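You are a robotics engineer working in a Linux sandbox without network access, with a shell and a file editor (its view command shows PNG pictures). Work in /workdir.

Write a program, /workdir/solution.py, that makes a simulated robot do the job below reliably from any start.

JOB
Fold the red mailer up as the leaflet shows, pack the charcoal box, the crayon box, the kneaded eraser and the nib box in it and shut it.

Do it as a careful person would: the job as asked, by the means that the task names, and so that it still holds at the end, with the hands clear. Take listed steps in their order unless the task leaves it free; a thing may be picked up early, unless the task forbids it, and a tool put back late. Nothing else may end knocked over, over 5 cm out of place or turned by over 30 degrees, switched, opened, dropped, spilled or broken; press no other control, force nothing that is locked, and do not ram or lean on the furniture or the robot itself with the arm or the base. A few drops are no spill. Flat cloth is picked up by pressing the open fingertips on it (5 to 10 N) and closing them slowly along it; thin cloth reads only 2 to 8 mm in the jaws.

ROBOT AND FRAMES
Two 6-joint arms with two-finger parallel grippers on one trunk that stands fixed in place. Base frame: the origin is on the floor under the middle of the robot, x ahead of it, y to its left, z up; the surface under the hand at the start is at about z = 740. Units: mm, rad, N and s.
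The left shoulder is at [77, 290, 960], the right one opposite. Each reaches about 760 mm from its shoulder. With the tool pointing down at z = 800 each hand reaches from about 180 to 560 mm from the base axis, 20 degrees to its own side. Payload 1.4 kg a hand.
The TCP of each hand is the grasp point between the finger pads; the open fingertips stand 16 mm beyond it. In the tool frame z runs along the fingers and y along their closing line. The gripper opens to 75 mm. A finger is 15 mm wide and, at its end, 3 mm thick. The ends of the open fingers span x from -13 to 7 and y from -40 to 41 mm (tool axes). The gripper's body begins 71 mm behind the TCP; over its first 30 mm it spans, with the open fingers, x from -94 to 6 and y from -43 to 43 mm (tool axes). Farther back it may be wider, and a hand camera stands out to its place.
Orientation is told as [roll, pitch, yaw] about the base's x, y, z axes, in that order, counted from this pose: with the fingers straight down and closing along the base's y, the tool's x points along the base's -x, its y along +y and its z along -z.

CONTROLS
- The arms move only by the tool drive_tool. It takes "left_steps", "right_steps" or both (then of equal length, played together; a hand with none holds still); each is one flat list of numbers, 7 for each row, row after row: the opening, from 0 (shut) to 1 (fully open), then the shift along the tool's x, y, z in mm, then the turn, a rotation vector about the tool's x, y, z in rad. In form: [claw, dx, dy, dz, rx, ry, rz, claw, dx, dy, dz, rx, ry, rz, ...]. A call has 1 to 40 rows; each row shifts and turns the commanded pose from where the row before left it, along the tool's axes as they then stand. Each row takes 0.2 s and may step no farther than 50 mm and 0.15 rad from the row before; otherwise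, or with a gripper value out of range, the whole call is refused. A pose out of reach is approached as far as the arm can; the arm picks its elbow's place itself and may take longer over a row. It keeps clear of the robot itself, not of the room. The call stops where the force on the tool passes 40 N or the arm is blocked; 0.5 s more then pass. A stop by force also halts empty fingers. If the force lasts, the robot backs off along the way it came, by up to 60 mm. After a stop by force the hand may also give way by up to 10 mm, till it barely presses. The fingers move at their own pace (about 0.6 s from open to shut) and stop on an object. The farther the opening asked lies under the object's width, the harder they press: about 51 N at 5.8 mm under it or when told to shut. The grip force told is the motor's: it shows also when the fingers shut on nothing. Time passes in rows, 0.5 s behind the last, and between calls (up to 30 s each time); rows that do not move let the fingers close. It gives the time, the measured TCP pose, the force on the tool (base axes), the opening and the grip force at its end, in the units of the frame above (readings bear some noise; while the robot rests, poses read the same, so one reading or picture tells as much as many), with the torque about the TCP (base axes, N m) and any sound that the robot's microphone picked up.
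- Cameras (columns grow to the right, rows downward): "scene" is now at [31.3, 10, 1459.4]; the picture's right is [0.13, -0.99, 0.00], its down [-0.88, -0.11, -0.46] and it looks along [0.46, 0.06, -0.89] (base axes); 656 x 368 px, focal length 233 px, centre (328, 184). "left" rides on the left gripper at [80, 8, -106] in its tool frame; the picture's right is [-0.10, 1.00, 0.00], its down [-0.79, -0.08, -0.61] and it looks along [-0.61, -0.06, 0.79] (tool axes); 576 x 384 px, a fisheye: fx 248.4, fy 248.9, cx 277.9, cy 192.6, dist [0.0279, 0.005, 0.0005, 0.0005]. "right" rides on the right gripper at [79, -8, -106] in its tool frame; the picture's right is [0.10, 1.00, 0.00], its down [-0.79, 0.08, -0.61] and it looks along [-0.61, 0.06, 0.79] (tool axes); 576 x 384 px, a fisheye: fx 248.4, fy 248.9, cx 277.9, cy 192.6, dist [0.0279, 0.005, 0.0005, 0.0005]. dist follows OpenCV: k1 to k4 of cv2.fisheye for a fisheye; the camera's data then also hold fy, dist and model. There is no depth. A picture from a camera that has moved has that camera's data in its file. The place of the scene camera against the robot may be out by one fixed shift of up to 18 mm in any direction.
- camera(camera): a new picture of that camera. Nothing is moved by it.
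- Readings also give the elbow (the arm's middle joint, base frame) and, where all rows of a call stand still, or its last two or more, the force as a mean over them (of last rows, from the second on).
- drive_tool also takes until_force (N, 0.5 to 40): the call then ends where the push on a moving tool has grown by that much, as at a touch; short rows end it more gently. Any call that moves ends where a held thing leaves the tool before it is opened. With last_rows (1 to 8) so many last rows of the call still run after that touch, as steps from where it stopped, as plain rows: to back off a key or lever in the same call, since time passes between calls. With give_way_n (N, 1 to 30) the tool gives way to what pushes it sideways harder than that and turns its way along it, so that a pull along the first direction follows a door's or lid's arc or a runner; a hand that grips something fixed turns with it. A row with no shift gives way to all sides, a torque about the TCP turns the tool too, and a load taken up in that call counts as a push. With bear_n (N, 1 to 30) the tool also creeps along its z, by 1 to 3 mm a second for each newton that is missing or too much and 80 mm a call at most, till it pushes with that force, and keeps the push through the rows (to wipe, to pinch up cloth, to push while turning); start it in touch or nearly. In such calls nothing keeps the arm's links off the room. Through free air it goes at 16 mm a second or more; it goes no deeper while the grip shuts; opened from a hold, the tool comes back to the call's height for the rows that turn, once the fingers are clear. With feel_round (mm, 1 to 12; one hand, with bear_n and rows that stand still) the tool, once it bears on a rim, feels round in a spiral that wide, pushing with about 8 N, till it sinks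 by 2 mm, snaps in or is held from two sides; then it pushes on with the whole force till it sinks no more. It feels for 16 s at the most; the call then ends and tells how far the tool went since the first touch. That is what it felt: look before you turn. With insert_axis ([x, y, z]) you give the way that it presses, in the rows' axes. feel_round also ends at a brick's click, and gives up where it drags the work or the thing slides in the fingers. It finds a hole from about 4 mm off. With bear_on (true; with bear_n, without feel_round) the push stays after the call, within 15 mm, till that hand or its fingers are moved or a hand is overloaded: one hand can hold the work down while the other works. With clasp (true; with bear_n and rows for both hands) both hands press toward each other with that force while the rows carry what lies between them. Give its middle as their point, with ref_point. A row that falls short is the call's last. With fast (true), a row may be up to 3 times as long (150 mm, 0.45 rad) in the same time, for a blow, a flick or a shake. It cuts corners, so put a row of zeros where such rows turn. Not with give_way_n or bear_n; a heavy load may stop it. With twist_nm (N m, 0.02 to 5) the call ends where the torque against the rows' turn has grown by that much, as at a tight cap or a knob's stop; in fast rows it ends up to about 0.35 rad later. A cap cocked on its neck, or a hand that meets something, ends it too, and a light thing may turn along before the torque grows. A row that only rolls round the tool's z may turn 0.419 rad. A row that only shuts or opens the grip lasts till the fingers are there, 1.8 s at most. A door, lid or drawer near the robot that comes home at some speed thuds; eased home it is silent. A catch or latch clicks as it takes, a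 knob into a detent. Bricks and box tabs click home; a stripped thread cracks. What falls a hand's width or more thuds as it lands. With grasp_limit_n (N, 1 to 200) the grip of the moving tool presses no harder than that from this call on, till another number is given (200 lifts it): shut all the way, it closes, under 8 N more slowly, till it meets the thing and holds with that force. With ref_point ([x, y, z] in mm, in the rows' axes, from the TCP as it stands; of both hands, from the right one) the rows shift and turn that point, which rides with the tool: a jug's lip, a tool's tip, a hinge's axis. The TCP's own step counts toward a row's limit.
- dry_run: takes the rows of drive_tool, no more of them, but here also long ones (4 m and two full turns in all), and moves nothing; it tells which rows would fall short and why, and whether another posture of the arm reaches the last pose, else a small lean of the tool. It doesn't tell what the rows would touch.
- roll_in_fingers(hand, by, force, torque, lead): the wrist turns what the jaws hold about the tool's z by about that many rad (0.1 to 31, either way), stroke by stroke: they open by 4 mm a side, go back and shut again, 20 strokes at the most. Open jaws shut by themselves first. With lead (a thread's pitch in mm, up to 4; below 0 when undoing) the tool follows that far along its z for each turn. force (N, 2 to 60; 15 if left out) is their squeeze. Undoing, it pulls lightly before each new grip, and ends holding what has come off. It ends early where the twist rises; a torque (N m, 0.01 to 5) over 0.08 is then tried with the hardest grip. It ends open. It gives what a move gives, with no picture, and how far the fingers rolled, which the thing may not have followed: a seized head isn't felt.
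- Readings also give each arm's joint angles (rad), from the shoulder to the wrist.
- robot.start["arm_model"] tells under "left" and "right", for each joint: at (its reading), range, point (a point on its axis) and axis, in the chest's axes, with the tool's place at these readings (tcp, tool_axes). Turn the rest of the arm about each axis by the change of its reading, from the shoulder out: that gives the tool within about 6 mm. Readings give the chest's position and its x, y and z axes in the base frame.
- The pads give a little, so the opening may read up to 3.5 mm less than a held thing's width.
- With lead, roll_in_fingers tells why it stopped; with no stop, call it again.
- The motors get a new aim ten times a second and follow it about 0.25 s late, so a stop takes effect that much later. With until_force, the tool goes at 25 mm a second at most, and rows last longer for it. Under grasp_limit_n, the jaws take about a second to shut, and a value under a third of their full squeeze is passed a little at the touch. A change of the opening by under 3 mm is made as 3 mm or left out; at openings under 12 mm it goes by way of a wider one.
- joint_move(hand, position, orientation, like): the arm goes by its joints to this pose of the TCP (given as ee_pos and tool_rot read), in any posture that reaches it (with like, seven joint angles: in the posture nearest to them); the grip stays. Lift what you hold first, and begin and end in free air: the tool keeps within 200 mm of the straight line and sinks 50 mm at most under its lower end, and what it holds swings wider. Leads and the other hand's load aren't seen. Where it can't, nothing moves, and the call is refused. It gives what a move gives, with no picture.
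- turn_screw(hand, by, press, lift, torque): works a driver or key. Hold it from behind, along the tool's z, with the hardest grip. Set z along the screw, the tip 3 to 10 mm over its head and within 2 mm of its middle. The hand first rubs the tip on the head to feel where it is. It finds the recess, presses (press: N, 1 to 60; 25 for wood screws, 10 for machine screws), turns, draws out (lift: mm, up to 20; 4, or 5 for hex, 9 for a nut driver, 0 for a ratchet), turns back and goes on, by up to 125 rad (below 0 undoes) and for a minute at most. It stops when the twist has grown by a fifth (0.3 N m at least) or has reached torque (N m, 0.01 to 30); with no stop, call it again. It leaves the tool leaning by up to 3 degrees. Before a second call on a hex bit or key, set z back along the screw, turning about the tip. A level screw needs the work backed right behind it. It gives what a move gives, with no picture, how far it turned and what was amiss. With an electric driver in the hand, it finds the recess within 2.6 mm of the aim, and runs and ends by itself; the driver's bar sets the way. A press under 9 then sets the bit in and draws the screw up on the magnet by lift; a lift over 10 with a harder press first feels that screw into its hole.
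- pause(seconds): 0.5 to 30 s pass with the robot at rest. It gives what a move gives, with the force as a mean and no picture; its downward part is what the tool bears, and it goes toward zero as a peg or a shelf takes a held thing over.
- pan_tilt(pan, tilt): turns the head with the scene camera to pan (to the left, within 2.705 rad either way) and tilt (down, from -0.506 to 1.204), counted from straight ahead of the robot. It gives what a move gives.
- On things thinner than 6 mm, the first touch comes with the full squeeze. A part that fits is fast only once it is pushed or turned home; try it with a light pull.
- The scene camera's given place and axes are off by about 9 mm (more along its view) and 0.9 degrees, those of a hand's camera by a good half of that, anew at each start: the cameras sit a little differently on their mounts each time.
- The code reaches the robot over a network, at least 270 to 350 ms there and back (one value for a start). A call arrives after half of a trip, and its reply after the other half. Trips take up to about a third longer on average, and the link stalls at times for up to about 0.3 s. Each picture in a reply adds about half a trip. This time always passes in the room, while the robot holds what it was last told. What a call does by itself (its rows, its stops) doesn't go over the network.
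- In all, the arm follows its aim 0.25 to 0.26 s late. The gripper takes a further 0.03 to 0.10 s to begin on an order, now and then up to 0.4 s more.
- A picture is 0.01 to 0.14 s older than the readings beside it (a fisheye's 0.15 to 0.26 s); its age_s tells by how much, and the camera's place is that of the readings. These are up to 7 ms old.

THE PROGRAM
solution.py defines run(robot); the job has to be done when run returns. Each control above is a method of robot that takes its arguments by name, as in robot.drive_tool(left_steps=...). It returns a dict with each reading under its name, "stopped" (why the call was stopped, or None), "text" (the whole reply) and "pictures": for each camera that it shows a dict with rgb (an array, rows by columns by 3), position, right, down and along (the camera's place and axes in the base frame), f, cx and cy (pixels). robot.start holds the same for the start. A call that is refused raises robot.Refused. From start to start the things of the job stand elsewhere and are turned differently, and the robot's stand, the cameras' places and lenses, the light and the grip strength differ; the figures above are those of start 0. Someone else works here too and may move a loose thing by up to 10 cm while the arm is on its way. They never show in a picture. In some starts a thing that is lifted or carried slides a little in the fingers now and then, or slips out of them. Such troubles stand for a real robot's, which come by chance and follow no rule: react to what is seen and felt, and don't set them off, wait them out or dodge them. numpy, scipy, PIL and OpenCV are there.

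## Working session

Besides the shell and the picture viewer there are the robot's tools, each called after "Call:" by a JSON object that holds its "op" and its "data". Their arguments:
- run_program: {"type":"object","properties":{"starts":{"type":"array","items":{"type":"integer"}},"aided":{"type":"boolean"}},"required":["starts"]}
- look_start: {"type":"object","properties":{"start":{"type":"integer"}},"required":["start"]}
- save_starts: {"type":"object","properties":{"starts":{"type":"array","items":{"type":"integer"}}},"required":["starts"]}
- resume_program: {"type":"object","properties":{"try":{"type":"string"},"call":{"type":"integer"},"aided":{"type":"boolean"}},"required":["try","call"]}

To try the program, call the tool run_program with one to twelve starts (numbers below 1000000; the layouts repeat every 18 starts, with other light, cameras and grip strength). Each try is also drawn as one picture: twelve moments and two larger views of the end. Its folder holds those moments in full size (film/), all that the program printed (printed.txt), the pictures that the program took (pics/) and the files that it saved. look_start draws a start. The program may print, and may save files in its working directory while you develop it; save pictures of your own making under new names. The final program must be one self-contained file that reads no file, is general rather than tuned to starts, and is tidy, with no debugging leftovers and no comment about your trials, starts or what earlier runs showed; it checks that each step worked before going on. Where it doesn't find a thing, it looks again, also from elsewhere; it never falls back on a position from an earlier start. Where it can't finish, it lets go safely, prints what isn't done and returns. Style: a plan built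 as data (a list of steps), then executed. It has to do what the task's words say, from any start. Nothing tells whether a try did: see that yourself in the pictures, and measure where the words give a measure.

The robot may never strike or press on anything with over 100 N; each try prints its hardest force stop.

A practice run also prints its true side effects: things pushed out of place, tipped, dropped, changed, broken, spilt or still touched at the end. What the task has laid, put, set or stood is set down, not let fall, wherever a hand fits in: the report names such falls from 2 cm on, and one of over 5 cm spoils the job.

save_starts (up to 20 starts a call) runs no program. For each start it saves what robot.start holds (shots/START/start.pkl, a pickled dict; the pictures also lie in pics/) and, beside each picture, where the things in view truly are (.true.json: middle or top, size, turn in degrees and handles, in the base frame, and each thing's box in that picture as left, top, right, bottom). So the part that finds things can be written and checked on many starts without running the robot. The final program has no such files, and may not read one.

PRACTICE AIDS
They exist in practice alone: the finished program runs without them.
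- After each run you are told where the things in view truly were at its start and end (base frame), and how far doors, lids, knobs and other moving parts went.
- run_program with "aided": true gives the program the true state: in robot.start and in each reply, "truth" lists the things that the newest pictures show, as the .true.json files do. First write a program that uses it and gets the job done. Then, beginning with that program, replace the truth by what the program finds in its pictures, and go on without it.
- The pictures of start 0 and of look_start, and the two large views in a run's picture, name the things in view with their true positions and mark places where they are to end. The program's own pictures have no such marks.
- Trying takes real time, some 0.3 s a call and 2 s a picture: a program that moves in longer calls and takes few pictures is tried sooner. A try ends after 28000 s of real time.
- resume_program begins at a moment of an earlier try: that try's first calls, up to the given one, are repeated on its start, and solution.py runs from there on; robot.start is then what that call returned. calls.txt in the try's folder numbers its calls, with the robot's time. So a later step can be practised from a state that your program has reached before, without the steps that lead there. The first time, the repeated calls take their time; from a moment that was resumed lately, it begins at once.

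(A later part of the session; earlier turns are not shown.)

View /workdir/pics/t.png

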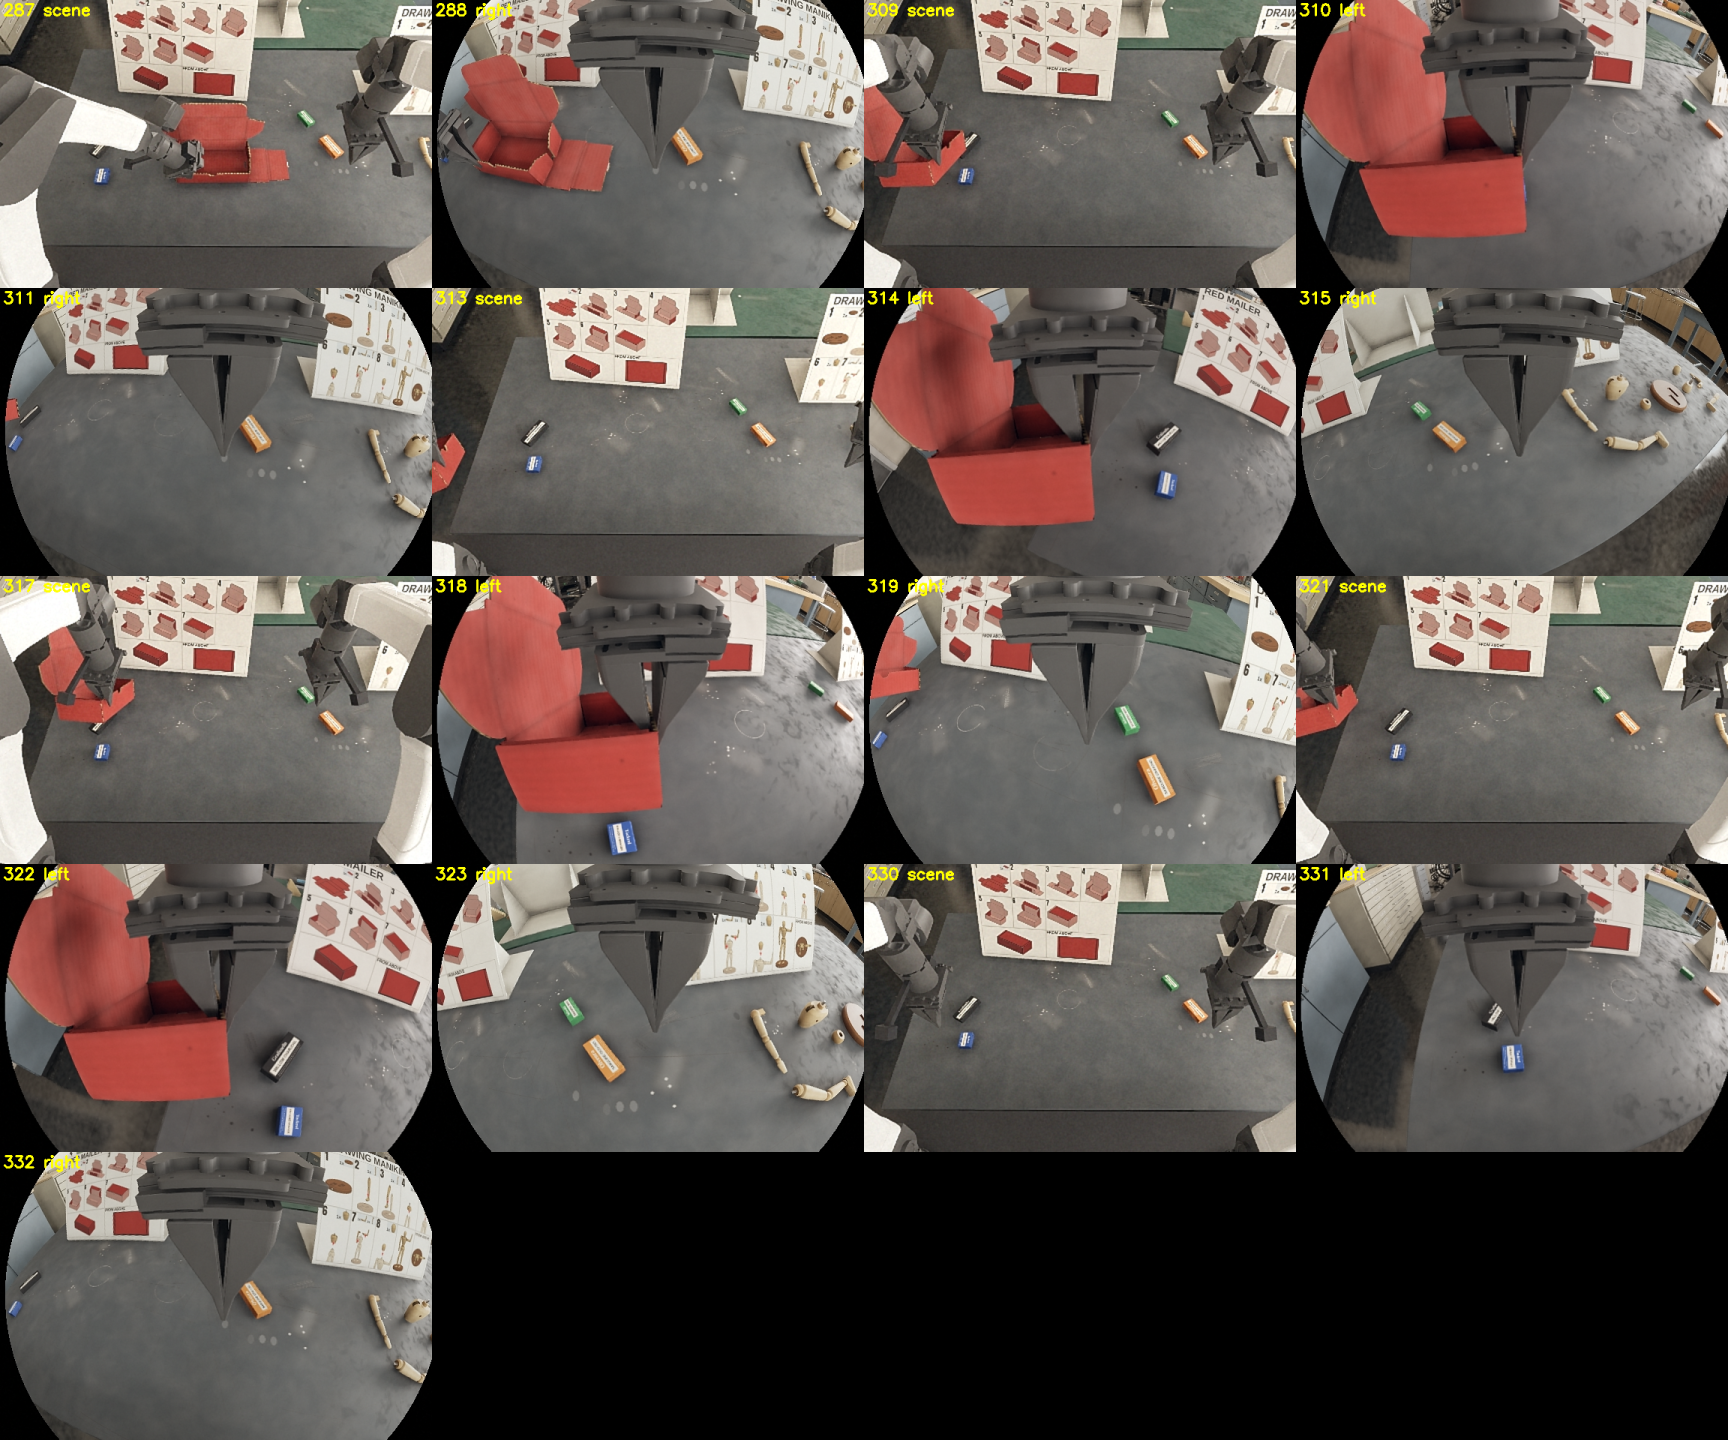

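```bash
cd /workdir && ls && wc -l src/*.py && cat src/arm.py
```

```text
build.sh
data
geo0.py
go.sh
out.sh
pics
runs
shots
solution.py
src
src_0030
src_0733
src_0810
src_1130
src_1300
src_1630
src_2215
start0
tools
x.sh
   173 src/arm.py
     2 src/cal1.py
    30 src/calib.py
    18 src/cam.py
    45 src/dev.py
    68 src/devjob.py
    60 src/devjob_old.py
    10 src/drop.py
    47 src/exp1.py
    42 src/exp2.py
    63 src/exp3.py
    18 src/exp4.py
   110 src/eyes.py
    94 src/flap.py
   258 src/items.py
   137 src/job.py
   106 src/kin.py
   148 src/lid.py
    43 src/m1.py
    56 src/m2.py
    13 src/m3.py
    10 src/m4.py
    11 src/m5.py
     2 src/m6.py
    11 src/m7.py
    15 src/m8.py
    94 src/model.py
    90 src/plan.py
     4 src/res.py
    42 src/shape.py
   214 src/sides.py
    67 src/spot.py
   154 src/survey.py
   172 src/track.py
   200 src/walls.py
  2627 total
TIP = np.array([0.0, 0.0, 16.0])
LAG = np.array([4.8, 6.0, 9.0, 6.8, 7.3, 6.2]) * 1e-3
LAG_BY_LOAD = np.array([0.0, 0.85, 0.0, 2.0, 4.0, 0.0]) * 1e-3


class Trouble(Exception):
    """A step could not be done."""


class Way:
    """A waypoint: the tool's turn, where a point of it is, the jaws' opening and the force put on things there."""

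    def __init__(self, R, at, opening, force=(0, 0, 0), point=TIP, torque=(0, 0, 0)):
        self.R, self.opening = R, float(opening)
        self.at, self.force, self.point, self.torque = [np.array(v, float) for v in (at, force, point, torque)]
        self.pose = pose(R, self.at - R @ self.point)

    def but(self, shift=0.0, **changes):
        kept = dict(R=self.R, at=self.at + shift, opening=self.opening, force=self.force, point=self.point,
                    torque=self.torque)
        return Way(**{**kept, **changes})

    def free(self, shift=0.0, **changes):
        return self.but(shift, **{'force': (0, 0, 0), 'torque': (0, 0, 0), **changes})

    def carried(self, T):
        R = T[:3, :3]
        return Way(R @ self.R, apply(T, self.at), self.opening, R @ self.force, self.point, R @ self.torque)

    def about(self, point):
        lever = self.R @ (self.point - point)
        return self.but(-lever, point=point, torque=self.torque + np.cross(lever, self.force))

    def toward(self, other, t):
        start = self.about(other.point)
        at, force, torque = [(1 - t) * getattr(start, k) + t * getattr(other, k) for k in ('at', 'force', 'torque')]
        return Way(self.R @ turn(t * rotvec(self.R.T @ other.R)), at, other.opening, force, other.point, torque)

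    def rows_to(self, other, speed):
        start = self.about(other.point)
        return 1 + int(max(np.linalg.norm(other.at - start.at) / speed,
                           np.linalg.norm(rotvec(self.R.T @ other.R)) / min(0.11, 0.04 + speed / 200),
                           np.linalg.norm((other.force - self.force) * [1, 1, 0.4]) / 1.3,
                           abs(other.opening - self.opening) / 20))


class Arm:
    """Turns true tool poses into rows for the motors, allowing for the arm's flaws and its joints' friction."""

    def __init__(self, hand, reply):
        self.hand = hand
        self.flaws = FLAW_MEAN.copy()
        self.heading = np.zeros(6)
        self.read(reply)
        self.rest(self.reading, 75.0)
        self.mount = inv(self.reading) @ camera_pose(reply['pictures'][hand])

    def read(self, reply):
        self.reading = read_pose(reply, self.hand)
        self.q = joints(self.hand, self.reading)[0]
        self.width = reply[self.hand + '_grip_width']

    def rest(self, command, opening):
        """Starts afresh from where the hand has come to rest."""
        self.command, self.aim = command, self.q
        self.goal = self.here(opening)

    def trail(self):
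        return joints(self.hand, self.command)[0] - self.q

    def load(self):
        return gravity(self.hand, self.q) - STIFFNESS * self.trail()

    def now(self):
        return true_pose(self.hand, self.flaws, self.q, self.load())

    def here(self, opening, point=TIP):
        T = self.now()
        return Way(T[:3, :3], apply(T, point), opening, point=point)

    def laden(self):
        """Whether the jaws are shut on something thicker than card."""
        return self.goal.opening == 0 and self.width > 11

    def solve(self, way):
        """Motor angles that truly give this waypoint, their room to the limits, and the lead the command needs."""
        wrench = np.r_[way.force, way.about(np.zeros(3)).torque] / 1e3
        q, room = joints(self.hand, way.pose)
        for _ in range(3):
            push, weight = jacobian(self.hand, q).T @ wrench, gravity(self.hand, q)
            lead = push / STIFFNESS + self.heading * (LAG + LAG_BY_LOAD * np.abs(weight - push))
            truly = true_pose(self.hand, self.flaws, q, weight - STIFFNESS * lead)
            q, room = joints(self.hand, way.pose @ inv(truly) @ forward(self.hand, q))
        return q, room, lead

    def row(self, way):
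        self.heading = np.clip(self.heading + (self.solve(way)[0] - self.aim) / 0.003, -1, 1)
        self.aim, _, lead = self.solve(way)
        command = forward(self.hand, self.aim + lead)
        step = inv(self.command) @ command
        shift, spin = step[:3, 3], rotvec(step[:3, :3])
        share = 1 / max(1.0, np.linalg.norm(shift) / 49.0, np.linalg.norm(spin) / 0.148)
        self.command, self.goal = self.command @ pose(turn(share * spin), share * shift), way
        return [min(1.0, max(0.0, way.opening / 75.0)), *(share * shift), *(share * spin)]


class Rig:
    """Both arms, driven together along waypoints."""

    def __init__(self, robot):
        self.robot = robot
        self.arms = {hand: Arm(hand, robot.start) for hand in HANDS}
        self.heard, self.views, self.jolts = '', [], 0

    def read(self, reply):
        """Takes in the reply to a move, which outdates the last views."""
        self.heard, self.views = self.heard + reply['text'], []
        for arm in self.arms.values():
            arm.read(reply)
        return reply

    def move(self, paths, speed=25.0, frame=np.eye(4), **options):
        """Takes each hand through its waypoints, the n-th ones together; speed is in mm a row."""
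        last, rows = {hand: self.arms[hand].goal for hand in paths}, []
        for k in range(max(map(len, paths.values()))):
            ahead = {hand: path[min(k, len(path) - 1)].carried(frame) for hand, path in paths.items()}
            n = max(last[hand].rows_to(ahead[hand], speed) for hand in paths)
            rows += [{hand: last[hand].toward(ahead[hand], (i + 1) / n) for hand in paths} for i in range(n)]
            last = ahead
        for hand in paths:
            if min(self.arms[hand].solve(row[hand])[1] for row in rows) < -0.01:
                raise Trouble('the %s hand cannot reach far enough' % hand)
        while rows:
            rows = rows[self.play(rows[:40], options):]

    def play(self, rows, options):
        """Sends rows to the robot and tells how many it ran. A jolt at the hand that holds the work down may pass."""
        steps = {hand + '_steps': [] for hand in rows[0]}
        commands = [{hand: arm.command for hand, arm in self.arms.items()}]
        for row in rows:
            for hand, way in row.items():
                steps[hand + '_steps'] += map(float, self.arms[hand].row(way))
            commands.append({hand: arm.command for hand, arm in self.arms.items()})
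        try:
            reply = self.read(self.robot.drive_tool(**steps, **options))
        except self.robot.Refused as refusal:
            for hand, arm in self.arms.items():
                arm.rest(commands[0][hand], arm.width)
            raise Trouble('a move was refused: %s' % refusal)
        why, short = reply['stopped'] or '', re.search(r'out of reach.*?row (\d+)', reply['text'])
        if not (why or short):
            return len(rows)
        pressing = {hand: [arm.goal] for hand, arm in self.arms.items() if hand not in rows[0] and arm.goal.force.any()}
        for hand, arm in self.arms.items():
            arm.rest(arm.reading if why else commands[int(short.group(1))][hand], arm.goal.opening)
        row = re.search(r'row (\d+)', why)
        jolted = any('(%s hand): the force' % hand in why and np.linalg.norm(reply[hand + '_force']) < 10
                     for hand in pressing)
        self.jolts += jolted
        if 'left the tool' not in why and not (jolted and self.jolts < 3):
            raise Trouble('a move was cut short: ' + (why or 'out of reach'))
        if pressing:
            self.move(pressing)
        return max(1, int(row.group(1))) if row else len(rows)

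    def settle(self, hand):
        """Sends a hand that is in free air outright to the pose that its rows should have added up to."""
        command = self.arms[hand].command
        orientation = Rot.from_matrix(command[:3, :3] @ DOWN).as_euler('xyz').tolist()
        with suppress(self.robot.Refused):
            self.read(self.robot.joint_move(hand=hand, position=command[:3, 3].tolist(), orientation=orientation))
```

```bash
cd /workdir && cat src/job.py && cat src/plan.py
```

```text
BENCH = pose(None, (0, 0, TABLE))


def upright(camera):
    return tool(EZ, unit(np.asarray(camera) * [1, 1, 0]))


def toward_shoulder(hand, at):
    return unit([60.0 - at[0], 300.0 * SIDE[hand] - at[1], 0.0])


def arc(hand, a, b):
    """Waypoints along a straight line, the wrist turning joint by joint."""
    qa, qb = [joints(hand, way.pose)[0] for way in (a, b)]
    between = [b.but((1 - t) * (a.at - b.at), R=forward(hand, qa + t * (qb - qa))[:3, :3]) for t in (0.25, 0.5, 0.75)]
    return [a, *between, b]


def easiest(options, least=0.06):
    """Of (merit, choice) pairs, the best choice."""
    merit, choice = max(options, key=lambda option: option[0], default=(-np.inf, None))
    if merit < least:
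        raise Trouble('it lies out of reach')
    return choice


def cheapest(options):
    return easiest(((-cost, choice) for cost, choice in options), -1e6)


class Job(Rig):
    """The arms together with what is known of the mailer: its pose and its creases' angles."""

    def __init__(self, robot):
        super().__init__(robot)
        self.measured, self.box, self.angles = False, None, dict.fromkeys(PANELS, 0.0)
        self.holder, self.front_rest = None, 0.0
        self.misses = Counter()
        self.items, self.parked, self.packed = {}, set(), set()
        self.clicked, self.latched, self.lid_home = set(), {}, False
        self.leaflet = self.far = self.near = self.leftmost = None
        self.flaws = {'scene': np.zeros(6), **{hand: arm.flaws for hand, arm in self.arms.items()}}

    def shot(self, camera):
        return Shot(camera, self.robot.camera(camera=camera)['pictures'][camera], self.arms)

    def view(self, camera):
        return self.shot(camera).view(self.flaws)

    def outlooks(self):
        """Views from the head and the free hands: first from their places at the sides, then from elsewhere."""
        free = [hand for hand in HANDS if not self.arms[hand].goal.force.any()]
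        self.home(*free)
        yield [self.view(camera) for camera in ('scene', *free)]
        for x, y, z in ((300, 420, 170), (440, 250, 150), (430, 410, 150)):
            spots = {hand: (x, y * SIDE[hand], z) for hand in free}
            ways = {hand: [Way(upright(toward_shoulder(hand, at)), at, 0)] * 3 for hand, at in spots.items()}
            self.travel(ways, 110, BENCH)
            yield [self.view(camera) for camera in ('scene', *free)]

    def look(self, *creases):
        """Finds the mailer anew; the named creases may have moved far."""
        fixed = {**self.latched, **({'front': 90.0} if self.holder else {})}
        for least, views in zip((0.72, 0.68, 0.64, 0.6), self.outlooks()):
            share, box, angles = track(views, self.box, self.angles, creases)
            self.share = share
            if share > least:
                self.views, self.box, self.angles = views, box, {**angles, **fixed}
                return
        raise Trouble('the mailer is not seen clearly')

    def lies_at(self, goal, within, degrees):
        return (np.linalg.norm(self.box[:3, 3] - goal[:3, 3]) < within
                and abs(place_of(inv(goal) @ self.box)[2]) < np.radians(degrees))

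    def sideways(self):
        """Where the long walls are raised: with the front wall to the right and the lid to the left."""
        return placed(min(max(430.0, self.near + 150), self.far - 245), -75, 100)

    def facing(self):
        """Where the rest is done: with the front wall toward the robot."""
        return on_table(min(415.0, self.far - 195), 0, -np.pi / 2)

    def room(self, hand, ways, box=None):
        """The least ease of some ways, counting also the table's edge, the leaflet and the other hand's place."""
        least, box = np.inf, self.box if box is None else box
        for way in ways:
            T = box @ way.pose
            least = min(least, ease(hand, T))
            if least < 0:
                break
            if way.force.any():
                q, _, lead = self.arms[hand].solve(way.carried(box))
                least = min(least, ease(hand, forward(hand, q + lead)) - 0.05)
            x, y, z = np.vstack(arm_parts(hand, T, 0)[:-2]).T
            edge = apply(T, TIP)[0] - self.near if way.at[2] < 10 else np.inf
            least = min(least, min(edge, self.far - (x - 0.15 * (z - TABLE)).max(), 220 + (y * SIDE[hand]).min()) / 100)
        return least

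    def clear_height(self):
        return 50.0 if self.angles['front'] < 8 else 100.0

    def go(self, hand, *ways, speed=25.0, frame=None, **options):
        self.move({hand: ways}, speed, self.box if frame is None else frame, **options)

    def goal(self, hand):
        return self.arms[hand].goal.carried(inv(self.box))

    def travel(self, goals, height=0.0, frame=None, **options):
        """Takes hands through the air, no lower than a height."""
        paths = {}
        for hand, ways in goals.items():
            ways = [way.carried(self.box if frame is None else frame) for way in ways]
            ends = [self.arms[hand].goal.free().about(TIP), ways[0].about(TIP)]
            paths[hand] = arc(hand, *[way.but(max(0.0, TABLE + height - way.at[2]) * EZ) for way in ends]) + ways
        self.move(paths, 40.0, **options)

    def home(self, *hands):
        ways = {hand: Way(upright(-EX), (340, 300 * SIDE[hand], TABLE + 160), 0) for hand in hands}
        away = {hand: [way] * 2 for hand, way in ways.items()
                if np.abs(self.arms[hand].goal.pose - way.pose).max() > 0.01}
        if away:
            self.travel(away, 110, np.eye(4))
        for hand in away:
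            self.settle(hand)

    def stand_aside(self, *hands):
        self.travel({hand: [Way(upright(swung(-EX, EY, 45 * SIDE[hand])), (290, 440 * SIDE[hand], 200), 0)] * 3
                     for hand in hands or HANDS}, 110, BENCH)

    def bent(self, name, angle):
        """Notes where a crease springs back to from an angle."""
        self.angles[name] = max(self.angles[name], 0.68 * angle - 15)

    def let_up(self, hand, shift=70 * EZ):
        way = self.goal(hand)
        self.go(hand, way.free(), way.free(6 * EZ), way.free(14 * EZ), way.free(shift))
Step = namedtuple('Step', 'name act creases done tries')


def bent(crease, least):
    return lambda job: job.angles[crease] >= least


def in_place(act):
    """The act, except that a flat blank that has been pushed off its place is first slid back."""
    return lambda job: (act if job.angles['back'] > 10 or job.lies_at(job.sideways(), 45, 18) else slide_round)(job)


PLAN = [
    Step('find the mailer and measure the arms', measure_arms, [], lambda job: job.measured, 3),
    Step('find the things to pack', find_items, [], lambda job: job.leftmost, 2),
    Step('make room', make_room, [], lambda job: not misplaced(job), 14),
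    Step('slide the mailer round', slide_round, list(SPOTS), lambda job: job.lies_at(job.sideways(), 15, 7), 16),
    *[Step('press the %s wing flat' % WORKER[s], partial(press_flat, name='wing' + TAG[s]), ['wing' + TAG[s]],
           lambda job, s=s: job.angles['wing' + TAG[s]] < 25, 2) for s in (-1, 1)],
    Step("lift the front wall's edge", in_place(partial(lift_edge, name='front')), ['front'], bent('front', LIFTED), 8),
    Step("lift the lid's edge", in_place(partial(lift_edge, name='tuck')), ['tuck'], bent('tuck', LIFTED), 8),
    Step('raise the back wall', in_place(raise_back), ['back', 'lid', 'tuck', 'back ear L', 'back ear R'],
         bent('back', 81), 6),
    Step('raise the front wall', raise_front, ['front'], bent('front', 38), 3),
    Step('turn the front wall to the robot', turn_round, [], partial(can_hold, s=1), 4),
    *[Step('fold the %s %s ear in' % (WORKER[s], wall), partial(fold_ear, s=s, wall=wall), [wall + ' ear' + TAG[s]],
           bent(wall + ' ear' + TAG[s], 65), 3) for s in (1, -1) for wall in ('front', 'back')],
    *[Step('roll the %s side wall in' % nth, fold_side, ['outer L', 'outer R', 'top L', 'top R', 'wing L', 'wing R'],
           lambda job, count=count: len(job.clicked) >= count, 5) for count, nth in ((1, 'first'), (2, 'second'))],
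    Step("fold the lid's tuck flap", partial(tip_tuck, s=1), ['lid', 'tuck'], bent('tuck', 68), 3),
    *[Step("fold the lid's %s wing" % WORKER[s], partial(fold_wing, s=s), ['lid', 'wing' + TAG[s]],
           bent('wing' + TAG[s], 83), 3) for s in (1, -1)],
    *[Step('pack the ' + name, partial(pack, name=name), [], lambda job, name=name: name in job.packed, 6)
      for name in SLOTS],
    Step('shut the lid', shut_lid, ['lid', 'tuck', 'wing L', 'wing R'],
         lambda job: job.lid_home and job.angles['lid'] > 76, 10),
]


def back_off(job):
    """Lowers what is carried, opens the jaws a little and draws both hands back along their fingers and aside."""
    for hand in sorted(HANDS, key=lambda hand: hand == job.holder):
        arm = job.arms[hand]
        if arm.laden():
            way = arm.here(0)
            with suppress(Trouble):
                job.move({hand: [way.but((TABLE + 4 - way.at[2]) * EZ)]}, 5, until_force=8)
        way = arm.here(arm.goal.opening)
        opened = way.but(opening=arm.width + 20)
        with suppress(Trouble):
            job.move({hand: [way, opened, opened, opened.but(-45 * way.R[:, 2])]}, 10, grasp_limit_n=200)
        with suppress(Trouble):
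            job.home(hand)
    if job.holder:
        job.holder, job.angles['front'] = None, job.front_rest


def attempt(job, step, act):
    job.jolts = 0
    try:
        act(job)
    except (Trouble, ValueError) as trouble:
        print('%s: %s' % (step.name, trouble))
        job.tell([f.name + ':%d' % f.lineno for f in traceback.extract_tb(trouble.__traceback__)][1:5])
        back_off(job)


def carry_out(job, step):
    """Tries a step till it is seen to be done; tells whether it is."""
    for _ in range(step.tries):
        if job.views and step.done(job):
            break
        job.begin(step)
        if job.views or not job.measured:
            attempt(job, step, step.act)
        if job.measured and not job.views:
            attempt(job, step, lambda job: job.look(*step.creases))
        if job.holder and not step.done(job):
            attempt(job, step, lambda job: release_front(job, *step.creases))
    return job.views and step.done(job)


def run(robot):
    job = Job(robot)
    for number, step in enumerate(PLAN):
        if not carry_out(job, step):
            back_off(job)
            print('Not done: ' + '; '.join(step.name for step in PLAN[number:]))
            return
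    print('The mailer is folded, packed and shut.')
```

```bash
cd /workdir && cat src/items.py
```

```text
SLOTS = {'kneaded eraser': -60.0, 'nib box': 63.0, 'charcoal box': -17.0, 'crayon box': 24.0}
ITEM_SQUEEZE, PACK_LEAN = 8.0, 39.0
PADS = np.array([2.0, 0.0, 11.0])
SEEN_INSIDE = {'kneaded eraser': 0.5, 'nib box': 0.5, 'charcoal box': 0.28, 'crayon box': 0.52}
FOLDED = {**dict.fromkeys(PANELS, 90.0), 'floor': 0.0, 'lid': -27.0}


def gap_to(name, place, points):
    """How far the nearest of some points is from an item."""
    half = np.r_[ITEMS[name], ITEM_HEIGHT] / 2
    return np.linalg.norm(np.maximum(np.abs(apply(inv(place), points) - half * EZ) - half, 0), axis=-1).min()


def grasps(job, name, place, leans, stretch=False):
    """Ways to hold an item, in its own axes, as (merit, hand, way); with stretch, also awkward ones."""
    length, width = ITEMS[name]
    sides = [(s * EX, width, length) for s in (-1, 1)] + [(s * EY, length, width) for s in (-1, 1) if stretch]
    for hand, (camera, span, depth), lean, near in product(HANDS, sides, leans, (0, 1) if stretch else (0,)):
        way = Way(tool(EZ, camera, lean), 9.5 * EZ + near * (depth / 2 - 7) * camera, min(75.0, span + 22), point=PADS)
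        tips = apply(place @ way.pose, TIP + block((-8, 8), (-way.opening / 2 - 3, way.opening / 2 + 3), [0]))
        if span < 72 and all(gap_to(other, at, tips) > 3 for other, at in job.items.items() if other != name):
            room = min(ease(hand, place @ way.but(z * EZ).pose) for z in (0, 35))
            yield min(room, 0.1 if span > 60 or near or lean > 48 else 0.4 if span > width else 0.5), hand, way


def way_in(hand, way, x, y=4.0, yaw=0.0):
    """An item's poses from beside the box, over its side wall and in under the lid's flaps, to a place on its floor."""
    roll, spin = turn(-0.004 * x * EY), turn((yaw - np.sign(way.R[0, 0]) * np.pi / 2) * EZ)
    stages = [(-165 * SIDE[hand], -34, 25, 0), (-150 * SIDE[hand], -34, 66, 8), (x, -29, 66, 8), (x, -6, 64, 8),
              (x, -4, 35, 8), (x, -1, 15, 4), (x, 0, 0, 0)]
    return [pose(roll @ turn(np.radians(pitch) * EX) @ spin, (across, y + ahead, CARD + up + 0.06 * abs(x)))
            for across, ahead, up, pitch in stages]


def packing_grasp(job, name, place, margin):
    """The best way to take an item to the folded box without brushing that, as (merit, hand, way)."""
    obstacles = np.vstack([rim_points(panel_poses(job.facing(), FOLDED)), job.leaflet])
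    for room, hand, way in sorted(grasps(job, name, place, [PACK_LEAN]), key=lambda option: -option[0]):
        beside = way.carried(job.facing() @ way_in(hand, way, SLOTS[name])[0])
        path = [way.carried(place), *arc(hand, way.but(22 * EZ).carried(place), beside)[:-1]]
        if room > 0.06 and all(clears(hand, at, obstacles, margin) for at in path):
            return room, hand, way
    return -1.0, None, None


def in_the_way(job, name, place, margin):
    """Whether an item there lies where the blank will sweep or the hands will work."""
    corners = apply(place, footprint(name, margin))
    middles = np.array([apply(box, MIDDLE) for box in slide(job.box, job.sideways())])
    return (np.linalg.norm(corners[:, None] - middles, axis=2).min() < 228
            or ((corners[:, 0] < middles[-1, 0] + 45) & (np.abs(corners[:, 1] + 35) < 305)).any())


def parking_spot(job, name, hand, way):
    """A place for an item that is out of the way, apart from the others and handy to pack from."""
    options, start = [], job.items[name][:3, 3]
    for x, y in product(np.arange(job.near + 60, job.far - 60, 20), np.arange(-400, job.leftmost + 1, 20)):
        for yaw in np.radians([0, -30 * np.sign(y)]) if y * SIDE[hand] > 200 else ():
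            spot = on_table(x, y, yaw + np.pi * (way.R[0, 0] > 0.5))
            if in_the_way(job, name, spot, 10) or any(gap_to(other, at, apply(spot, footprint(name))) < 35
                                                      for other, at in job.items.items() if other != name):
                continue
            room = min(ease(hand, spot @ way.pose), packing_grasp(job, name, spot, 25)[0], 0.35)
            options.append((room - np.linalg.norm(spot[:3, 3] - start) / 3000, spot))
    return easiest(options)


def seek(job, name, views, reach=np.inf, least=0.6):
    """Notes where views show an item best, within reach of its last place; tells whether they do."""
    last = job.items[name][:2, 3] if name in job.items else np.zeros(2)
    low, high = np.maximum(last - reach, (job.near + 10, -490)), np.minimum(last + reach, (job.far + 80, 490))
    leaflet = block(*zip(job.leaflet.min(0), job.leaflet.max(0)))
    merit, place = max((spot_item(view.without([leaflet], 2).balanced(), name, low, high) for view in views),
                       key=lambda match: match[0], default=(0.0, BENCH))
    job.tell_seek(name, views, merit, place)
    seen = merit > (0.25 if np.linalg.norm(place[:2, 3] - last) < 12 else least)
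    if seen:
        job.items[name] = place
    return seen


def find(job, name):
    """Finds an item near its last place, else anywhere, else from other points of view."""
    if seek(job, name, job.views, 130 if name in job.items else np.inf):
        return
    if not any(seek(job, name, views, least=least) for least, views in zip((0.6, 0.55, 0.5, 0.4), job.outlooks())):
        raise Trouble('the %s is not to be seen' % name)


def is_inside(job, name):
    """Whether an item is seen in the box's red light, or was last known there and is seen nowhere else."""
    view, middle = job.views[0].balanced((1.8, 2.3, 2.3)), job.box[:2, 3]
    merit, place = spot_item(view, name, middle - (30, 75), middle + (30, 75), CARD)
    job.tell_seek(name + ' inside', [view], merit, place)
    if merit > SEEN_INSIDE[name]:
        job.items[name] = place
    else:
        seek(job, name, job.views)
    return (np.abs(place_of(inv(job.box) @ job.items[name])[:2]) < (90, 50)).all()


def find_items(job):
    for name in ITEMS:
        find(job, name)
    job.leftmost = max(345.0, *[place[1, 3] for place in job.items.values()])


def pick(job, name, hand, way):
    """Takes an item off the table, after a look at it from just above."""
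    was = job.items[name]
    job.travel({hand: [way.but(45 * EZ, opening=75)] * 2}, job.clear_height(), was)
    seen = any(seek(job, name, [job.view(camera)], 130) for camera in (hand, 'scene'))
    moved, job.misses[pick, name] = inv(was) @ job.items[name], 0 if seen else job.misses[pick, name] + 1
    if np.linalg.norm(moved[:3, 3]) > 20 or abs(moved[0, 0]) < 0.95 or job.misses[pick, name] == 1:
        raise Trouble('the %s is not seen where it was' % name)
    place = job.items[name] = job.items[name] @ pose(turn(np.pi * EZ * (moved[0, 0] < 0)))
    job.go(hand, way.but(22 * EZ), way, way, speed=10, frame=place)
    take_up(job, hand, way, place)


def take_up(job, hand, way, place):
    job.go(hand, *[way.but(opening=0)] * 6, frame=place, grasp_limit_n=ITEM_SQUEEZE)
    job.go(hand, way.but(22 * EZ, opening=0), speed=15, frame=place)


def holds(job, name, hand, way):
    """Notes an item as being where a hand has taken it; tells whether it is still in the jaws."""
    job.items[name] = on_table(*place_of(job.arms[hand].goal.pose @ inv(way.pose)))
    return job.arms[hand].laden()


def set_down(job, name, hand, way, place, spare, away):
    job.go(hand, way.but(6 * EZ, opening=0), way.but(-EZ, opening=0), way.but(-EZ, opening=0), speed=6, frame=place)
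    opened, job.items[name] = way.but(opening=job.arms[hand].width + spare), place
    job.go(hand, opened, opened, opened.but(0.25 * away), opened.but(away), speed=15, frame=place, grasp_limit_n=200)


def misplaced(job):
    """The items that are in the way or awkward to pack; of one that has been parked, a little less is asked."""
    def amiss(name, place):
        margin, clearance, room = (-10, 8, 0.08) if name in job.parked else (0, 14, 0.2)
        return in_the_way(job, name, place, margin) or packing_grasp(job, name, place, clearance)[0] < room
    return [name for name, place in job.items.items() if amiss(name, place)]


def park(job, names):
    """Moves one of some items to where it is out of the way and handy to pack."""
    obstacles = np.vstack([rim_points(panel_poses(job.box, job.angles)), job.leaflet])
    name, hand, way = easiest([(merit * (1 - abs(way.R[2, 0] + 0.5) / 10), (name, hand, way)) for name in names
                               for merit, hand, way in grasps(job, name, job.items[name], (0, 20, 35, 45, 51), True)
                               if merit > 0 and clears(hand, way.carried(job.items[name]), obstacles, 4)], 0.0)
    spot = parking_spot(job, name, hand, way)
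    pick(job, name, hand, way)
    if holds(job, name, hand, way):
        job.travel({hand: [way.but(22 * EZ, opening=0)]}, 0, spot)
    if holds(job, name, hand, way):
        set_down(job, name, hand, way, spot, 22, 50 * EZ)
        job.parked.add(name)
    job.look()
    find(job, name)


def make_room(job):
    for name in misplaced(job):
        find(job, name)
    park(job, misplaced(job))


def lower_in(job, name, hand, way, poses, first):
    """Sets an item down on the box's floor and draws the hand out; tells whether the item was still held."""
    if holds(job, name, hand, way):
        job.go(hand, *[way.but(opening=0).carried(at) for at in poses[first:6]], speed=12)
    held = holds(job, name, hand, way)
    if held:
        set_down(job, name, hand, way, job.box @ poses[6], 5, 20 * EZ)
    job.go(hand, *[way.but(opening=job.goal(hand).opening).carried(at).but(-5 * EY) for at in poses[2:0:-1]])
    return held


def bring_in(job, name):
    """Carries an item from the table to its place in the row; tells whether it was set down there."""
    find(job, name)
    _, hand, way = packing_grasp(job, name, job.items[name], 5)
    if hand is None:
        park(job, [name])
        return False
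    poses, held = way_in(hand, way, SLOTS[name]), way.but(opening=0)
    pick(job, name, hand, way)
    if holds(job, name, hand, way):
        job.travel({hand: [held.carried(poses[0])]})
    if not holds(job, name, hand, way):
        return False
    job.go(hand, held.carried(poses[1]), held.carried(poses[2]))
    return lower_in(job, name, hand, way, poses, 3)


def lay_straight(job, name):
    """Takes up an item that has fallen into the box and sets it down clear of the front wall; tells whether it did."""
    (x, y, yaw), (length, width) = place_of(inv(job.box) @ job.items[name]), ITEMS[name]
    hand, behind = WORKER[1 if x > 0 else -1], np.clip(-y, 0, length / 2 - 10)
    way = Way(tool(EZ, EX, np.interp(y + behind, (-35, 0), (10, PACK_LEAN))), (-behind, 0, 9.5), width + 11, point=PADS)
    poses = way_in(hand, way, x, y, np.clip(yaw % np.pi - np.pi / 2, -0.6, 0.6))
    job.misses[lay_straight, name] += 1
    job.travel({hand: [way.carried(at) for at in poses[1:3]]}, 90)
    job.go(hand, *[way.carried(at) for at in poses[3:]], speed=10)
    take_up(job, hand, way, job.box @ poses[6])
    return lower_in(job, name, hand, way, way_in(hand, way, SLOTS[name], min(y + 14, 4.0)), 5)


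def pack(job, name):
    set_straight(job)
    fallen = job.misses[pack, name] and is_inside(job, name)
    job.misses[pack, name] += 1
    laid = lay_straight(job, name) if fallen else bring_in(job, name)
    job.look()
    if is_inside(job, name) and (laid or job.misses[lay_straight, name] > 1):
        job.packed.add(name)


def overhang(job, name):
    """How far a packed item reaches toward a side wall, beyond where the lid's wing passes it with room to spare."""
    return np.abs(apply(inv(job.box) @ job.items[name], footprint(name))[:, 0]).max() - 79


def astray(job):
    return [name for name, x in SLOTS.items() if abs(x) > 40 and is_inside(job, name) and overhang(job, name) > 4]


def set_farther_in(job, name):
    """Takes an item that lies at a side wall by its two ends and sets it down clear of that."""
    place, (x, y, _) = job.items[name], place_of(inv(job.box) @ job.items[name])
    s = 1 if x > 0 else -1
    hand, shift = WORKER[s], -s * overhang(job, name) * job.box[:3, 0]
    R = tool(swung(EZ, -EY, np.clip(y + 2, 6, 12)), s * EX)
    way = Way(R, (x - 2 * s, y, CARD + 10.5), ITEMS[name][0] + 12, point=PADS)
    above = [way.but(at=(s * 160, -30, 80)), way.but(at=(s * 62, -30, 80)), way.but([-4 * s, -6, 50])]
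    held = way.carried(inv(place) @ job.box)
    job.misses[set_farther_in] += 1
    job.travel({hand: above}, 80)
    job.go(hand, way, way, speed=8)
    take_up(job, hand, held, place)
    set_down(job, name, hand, held, pose(None, shift) @ place, 8, 25 * EZ)
    job.go(hand, *above[::-1])


def shut_lid(job):
    """Shuts the lid, or first sets right what would hinder that: its own stand, its flaps, an item at a wall."""
    limp = [s for s in (1, -1) if job.angles['wing' + TAG[s]] < 78]
    if job.angles['lid'] > 20:
        push_open(job, 1)
    elif job.angles['tuck'] < 63:
        tip_tuck(job, 1)
    elif limp:
        fold_wing(job, limp[0])
    elif job.misses[set_farther_in] < 3 and (names := astray(job)):
        set_farther_in(job, names[0])
    else:
        shut(job, 1)
```

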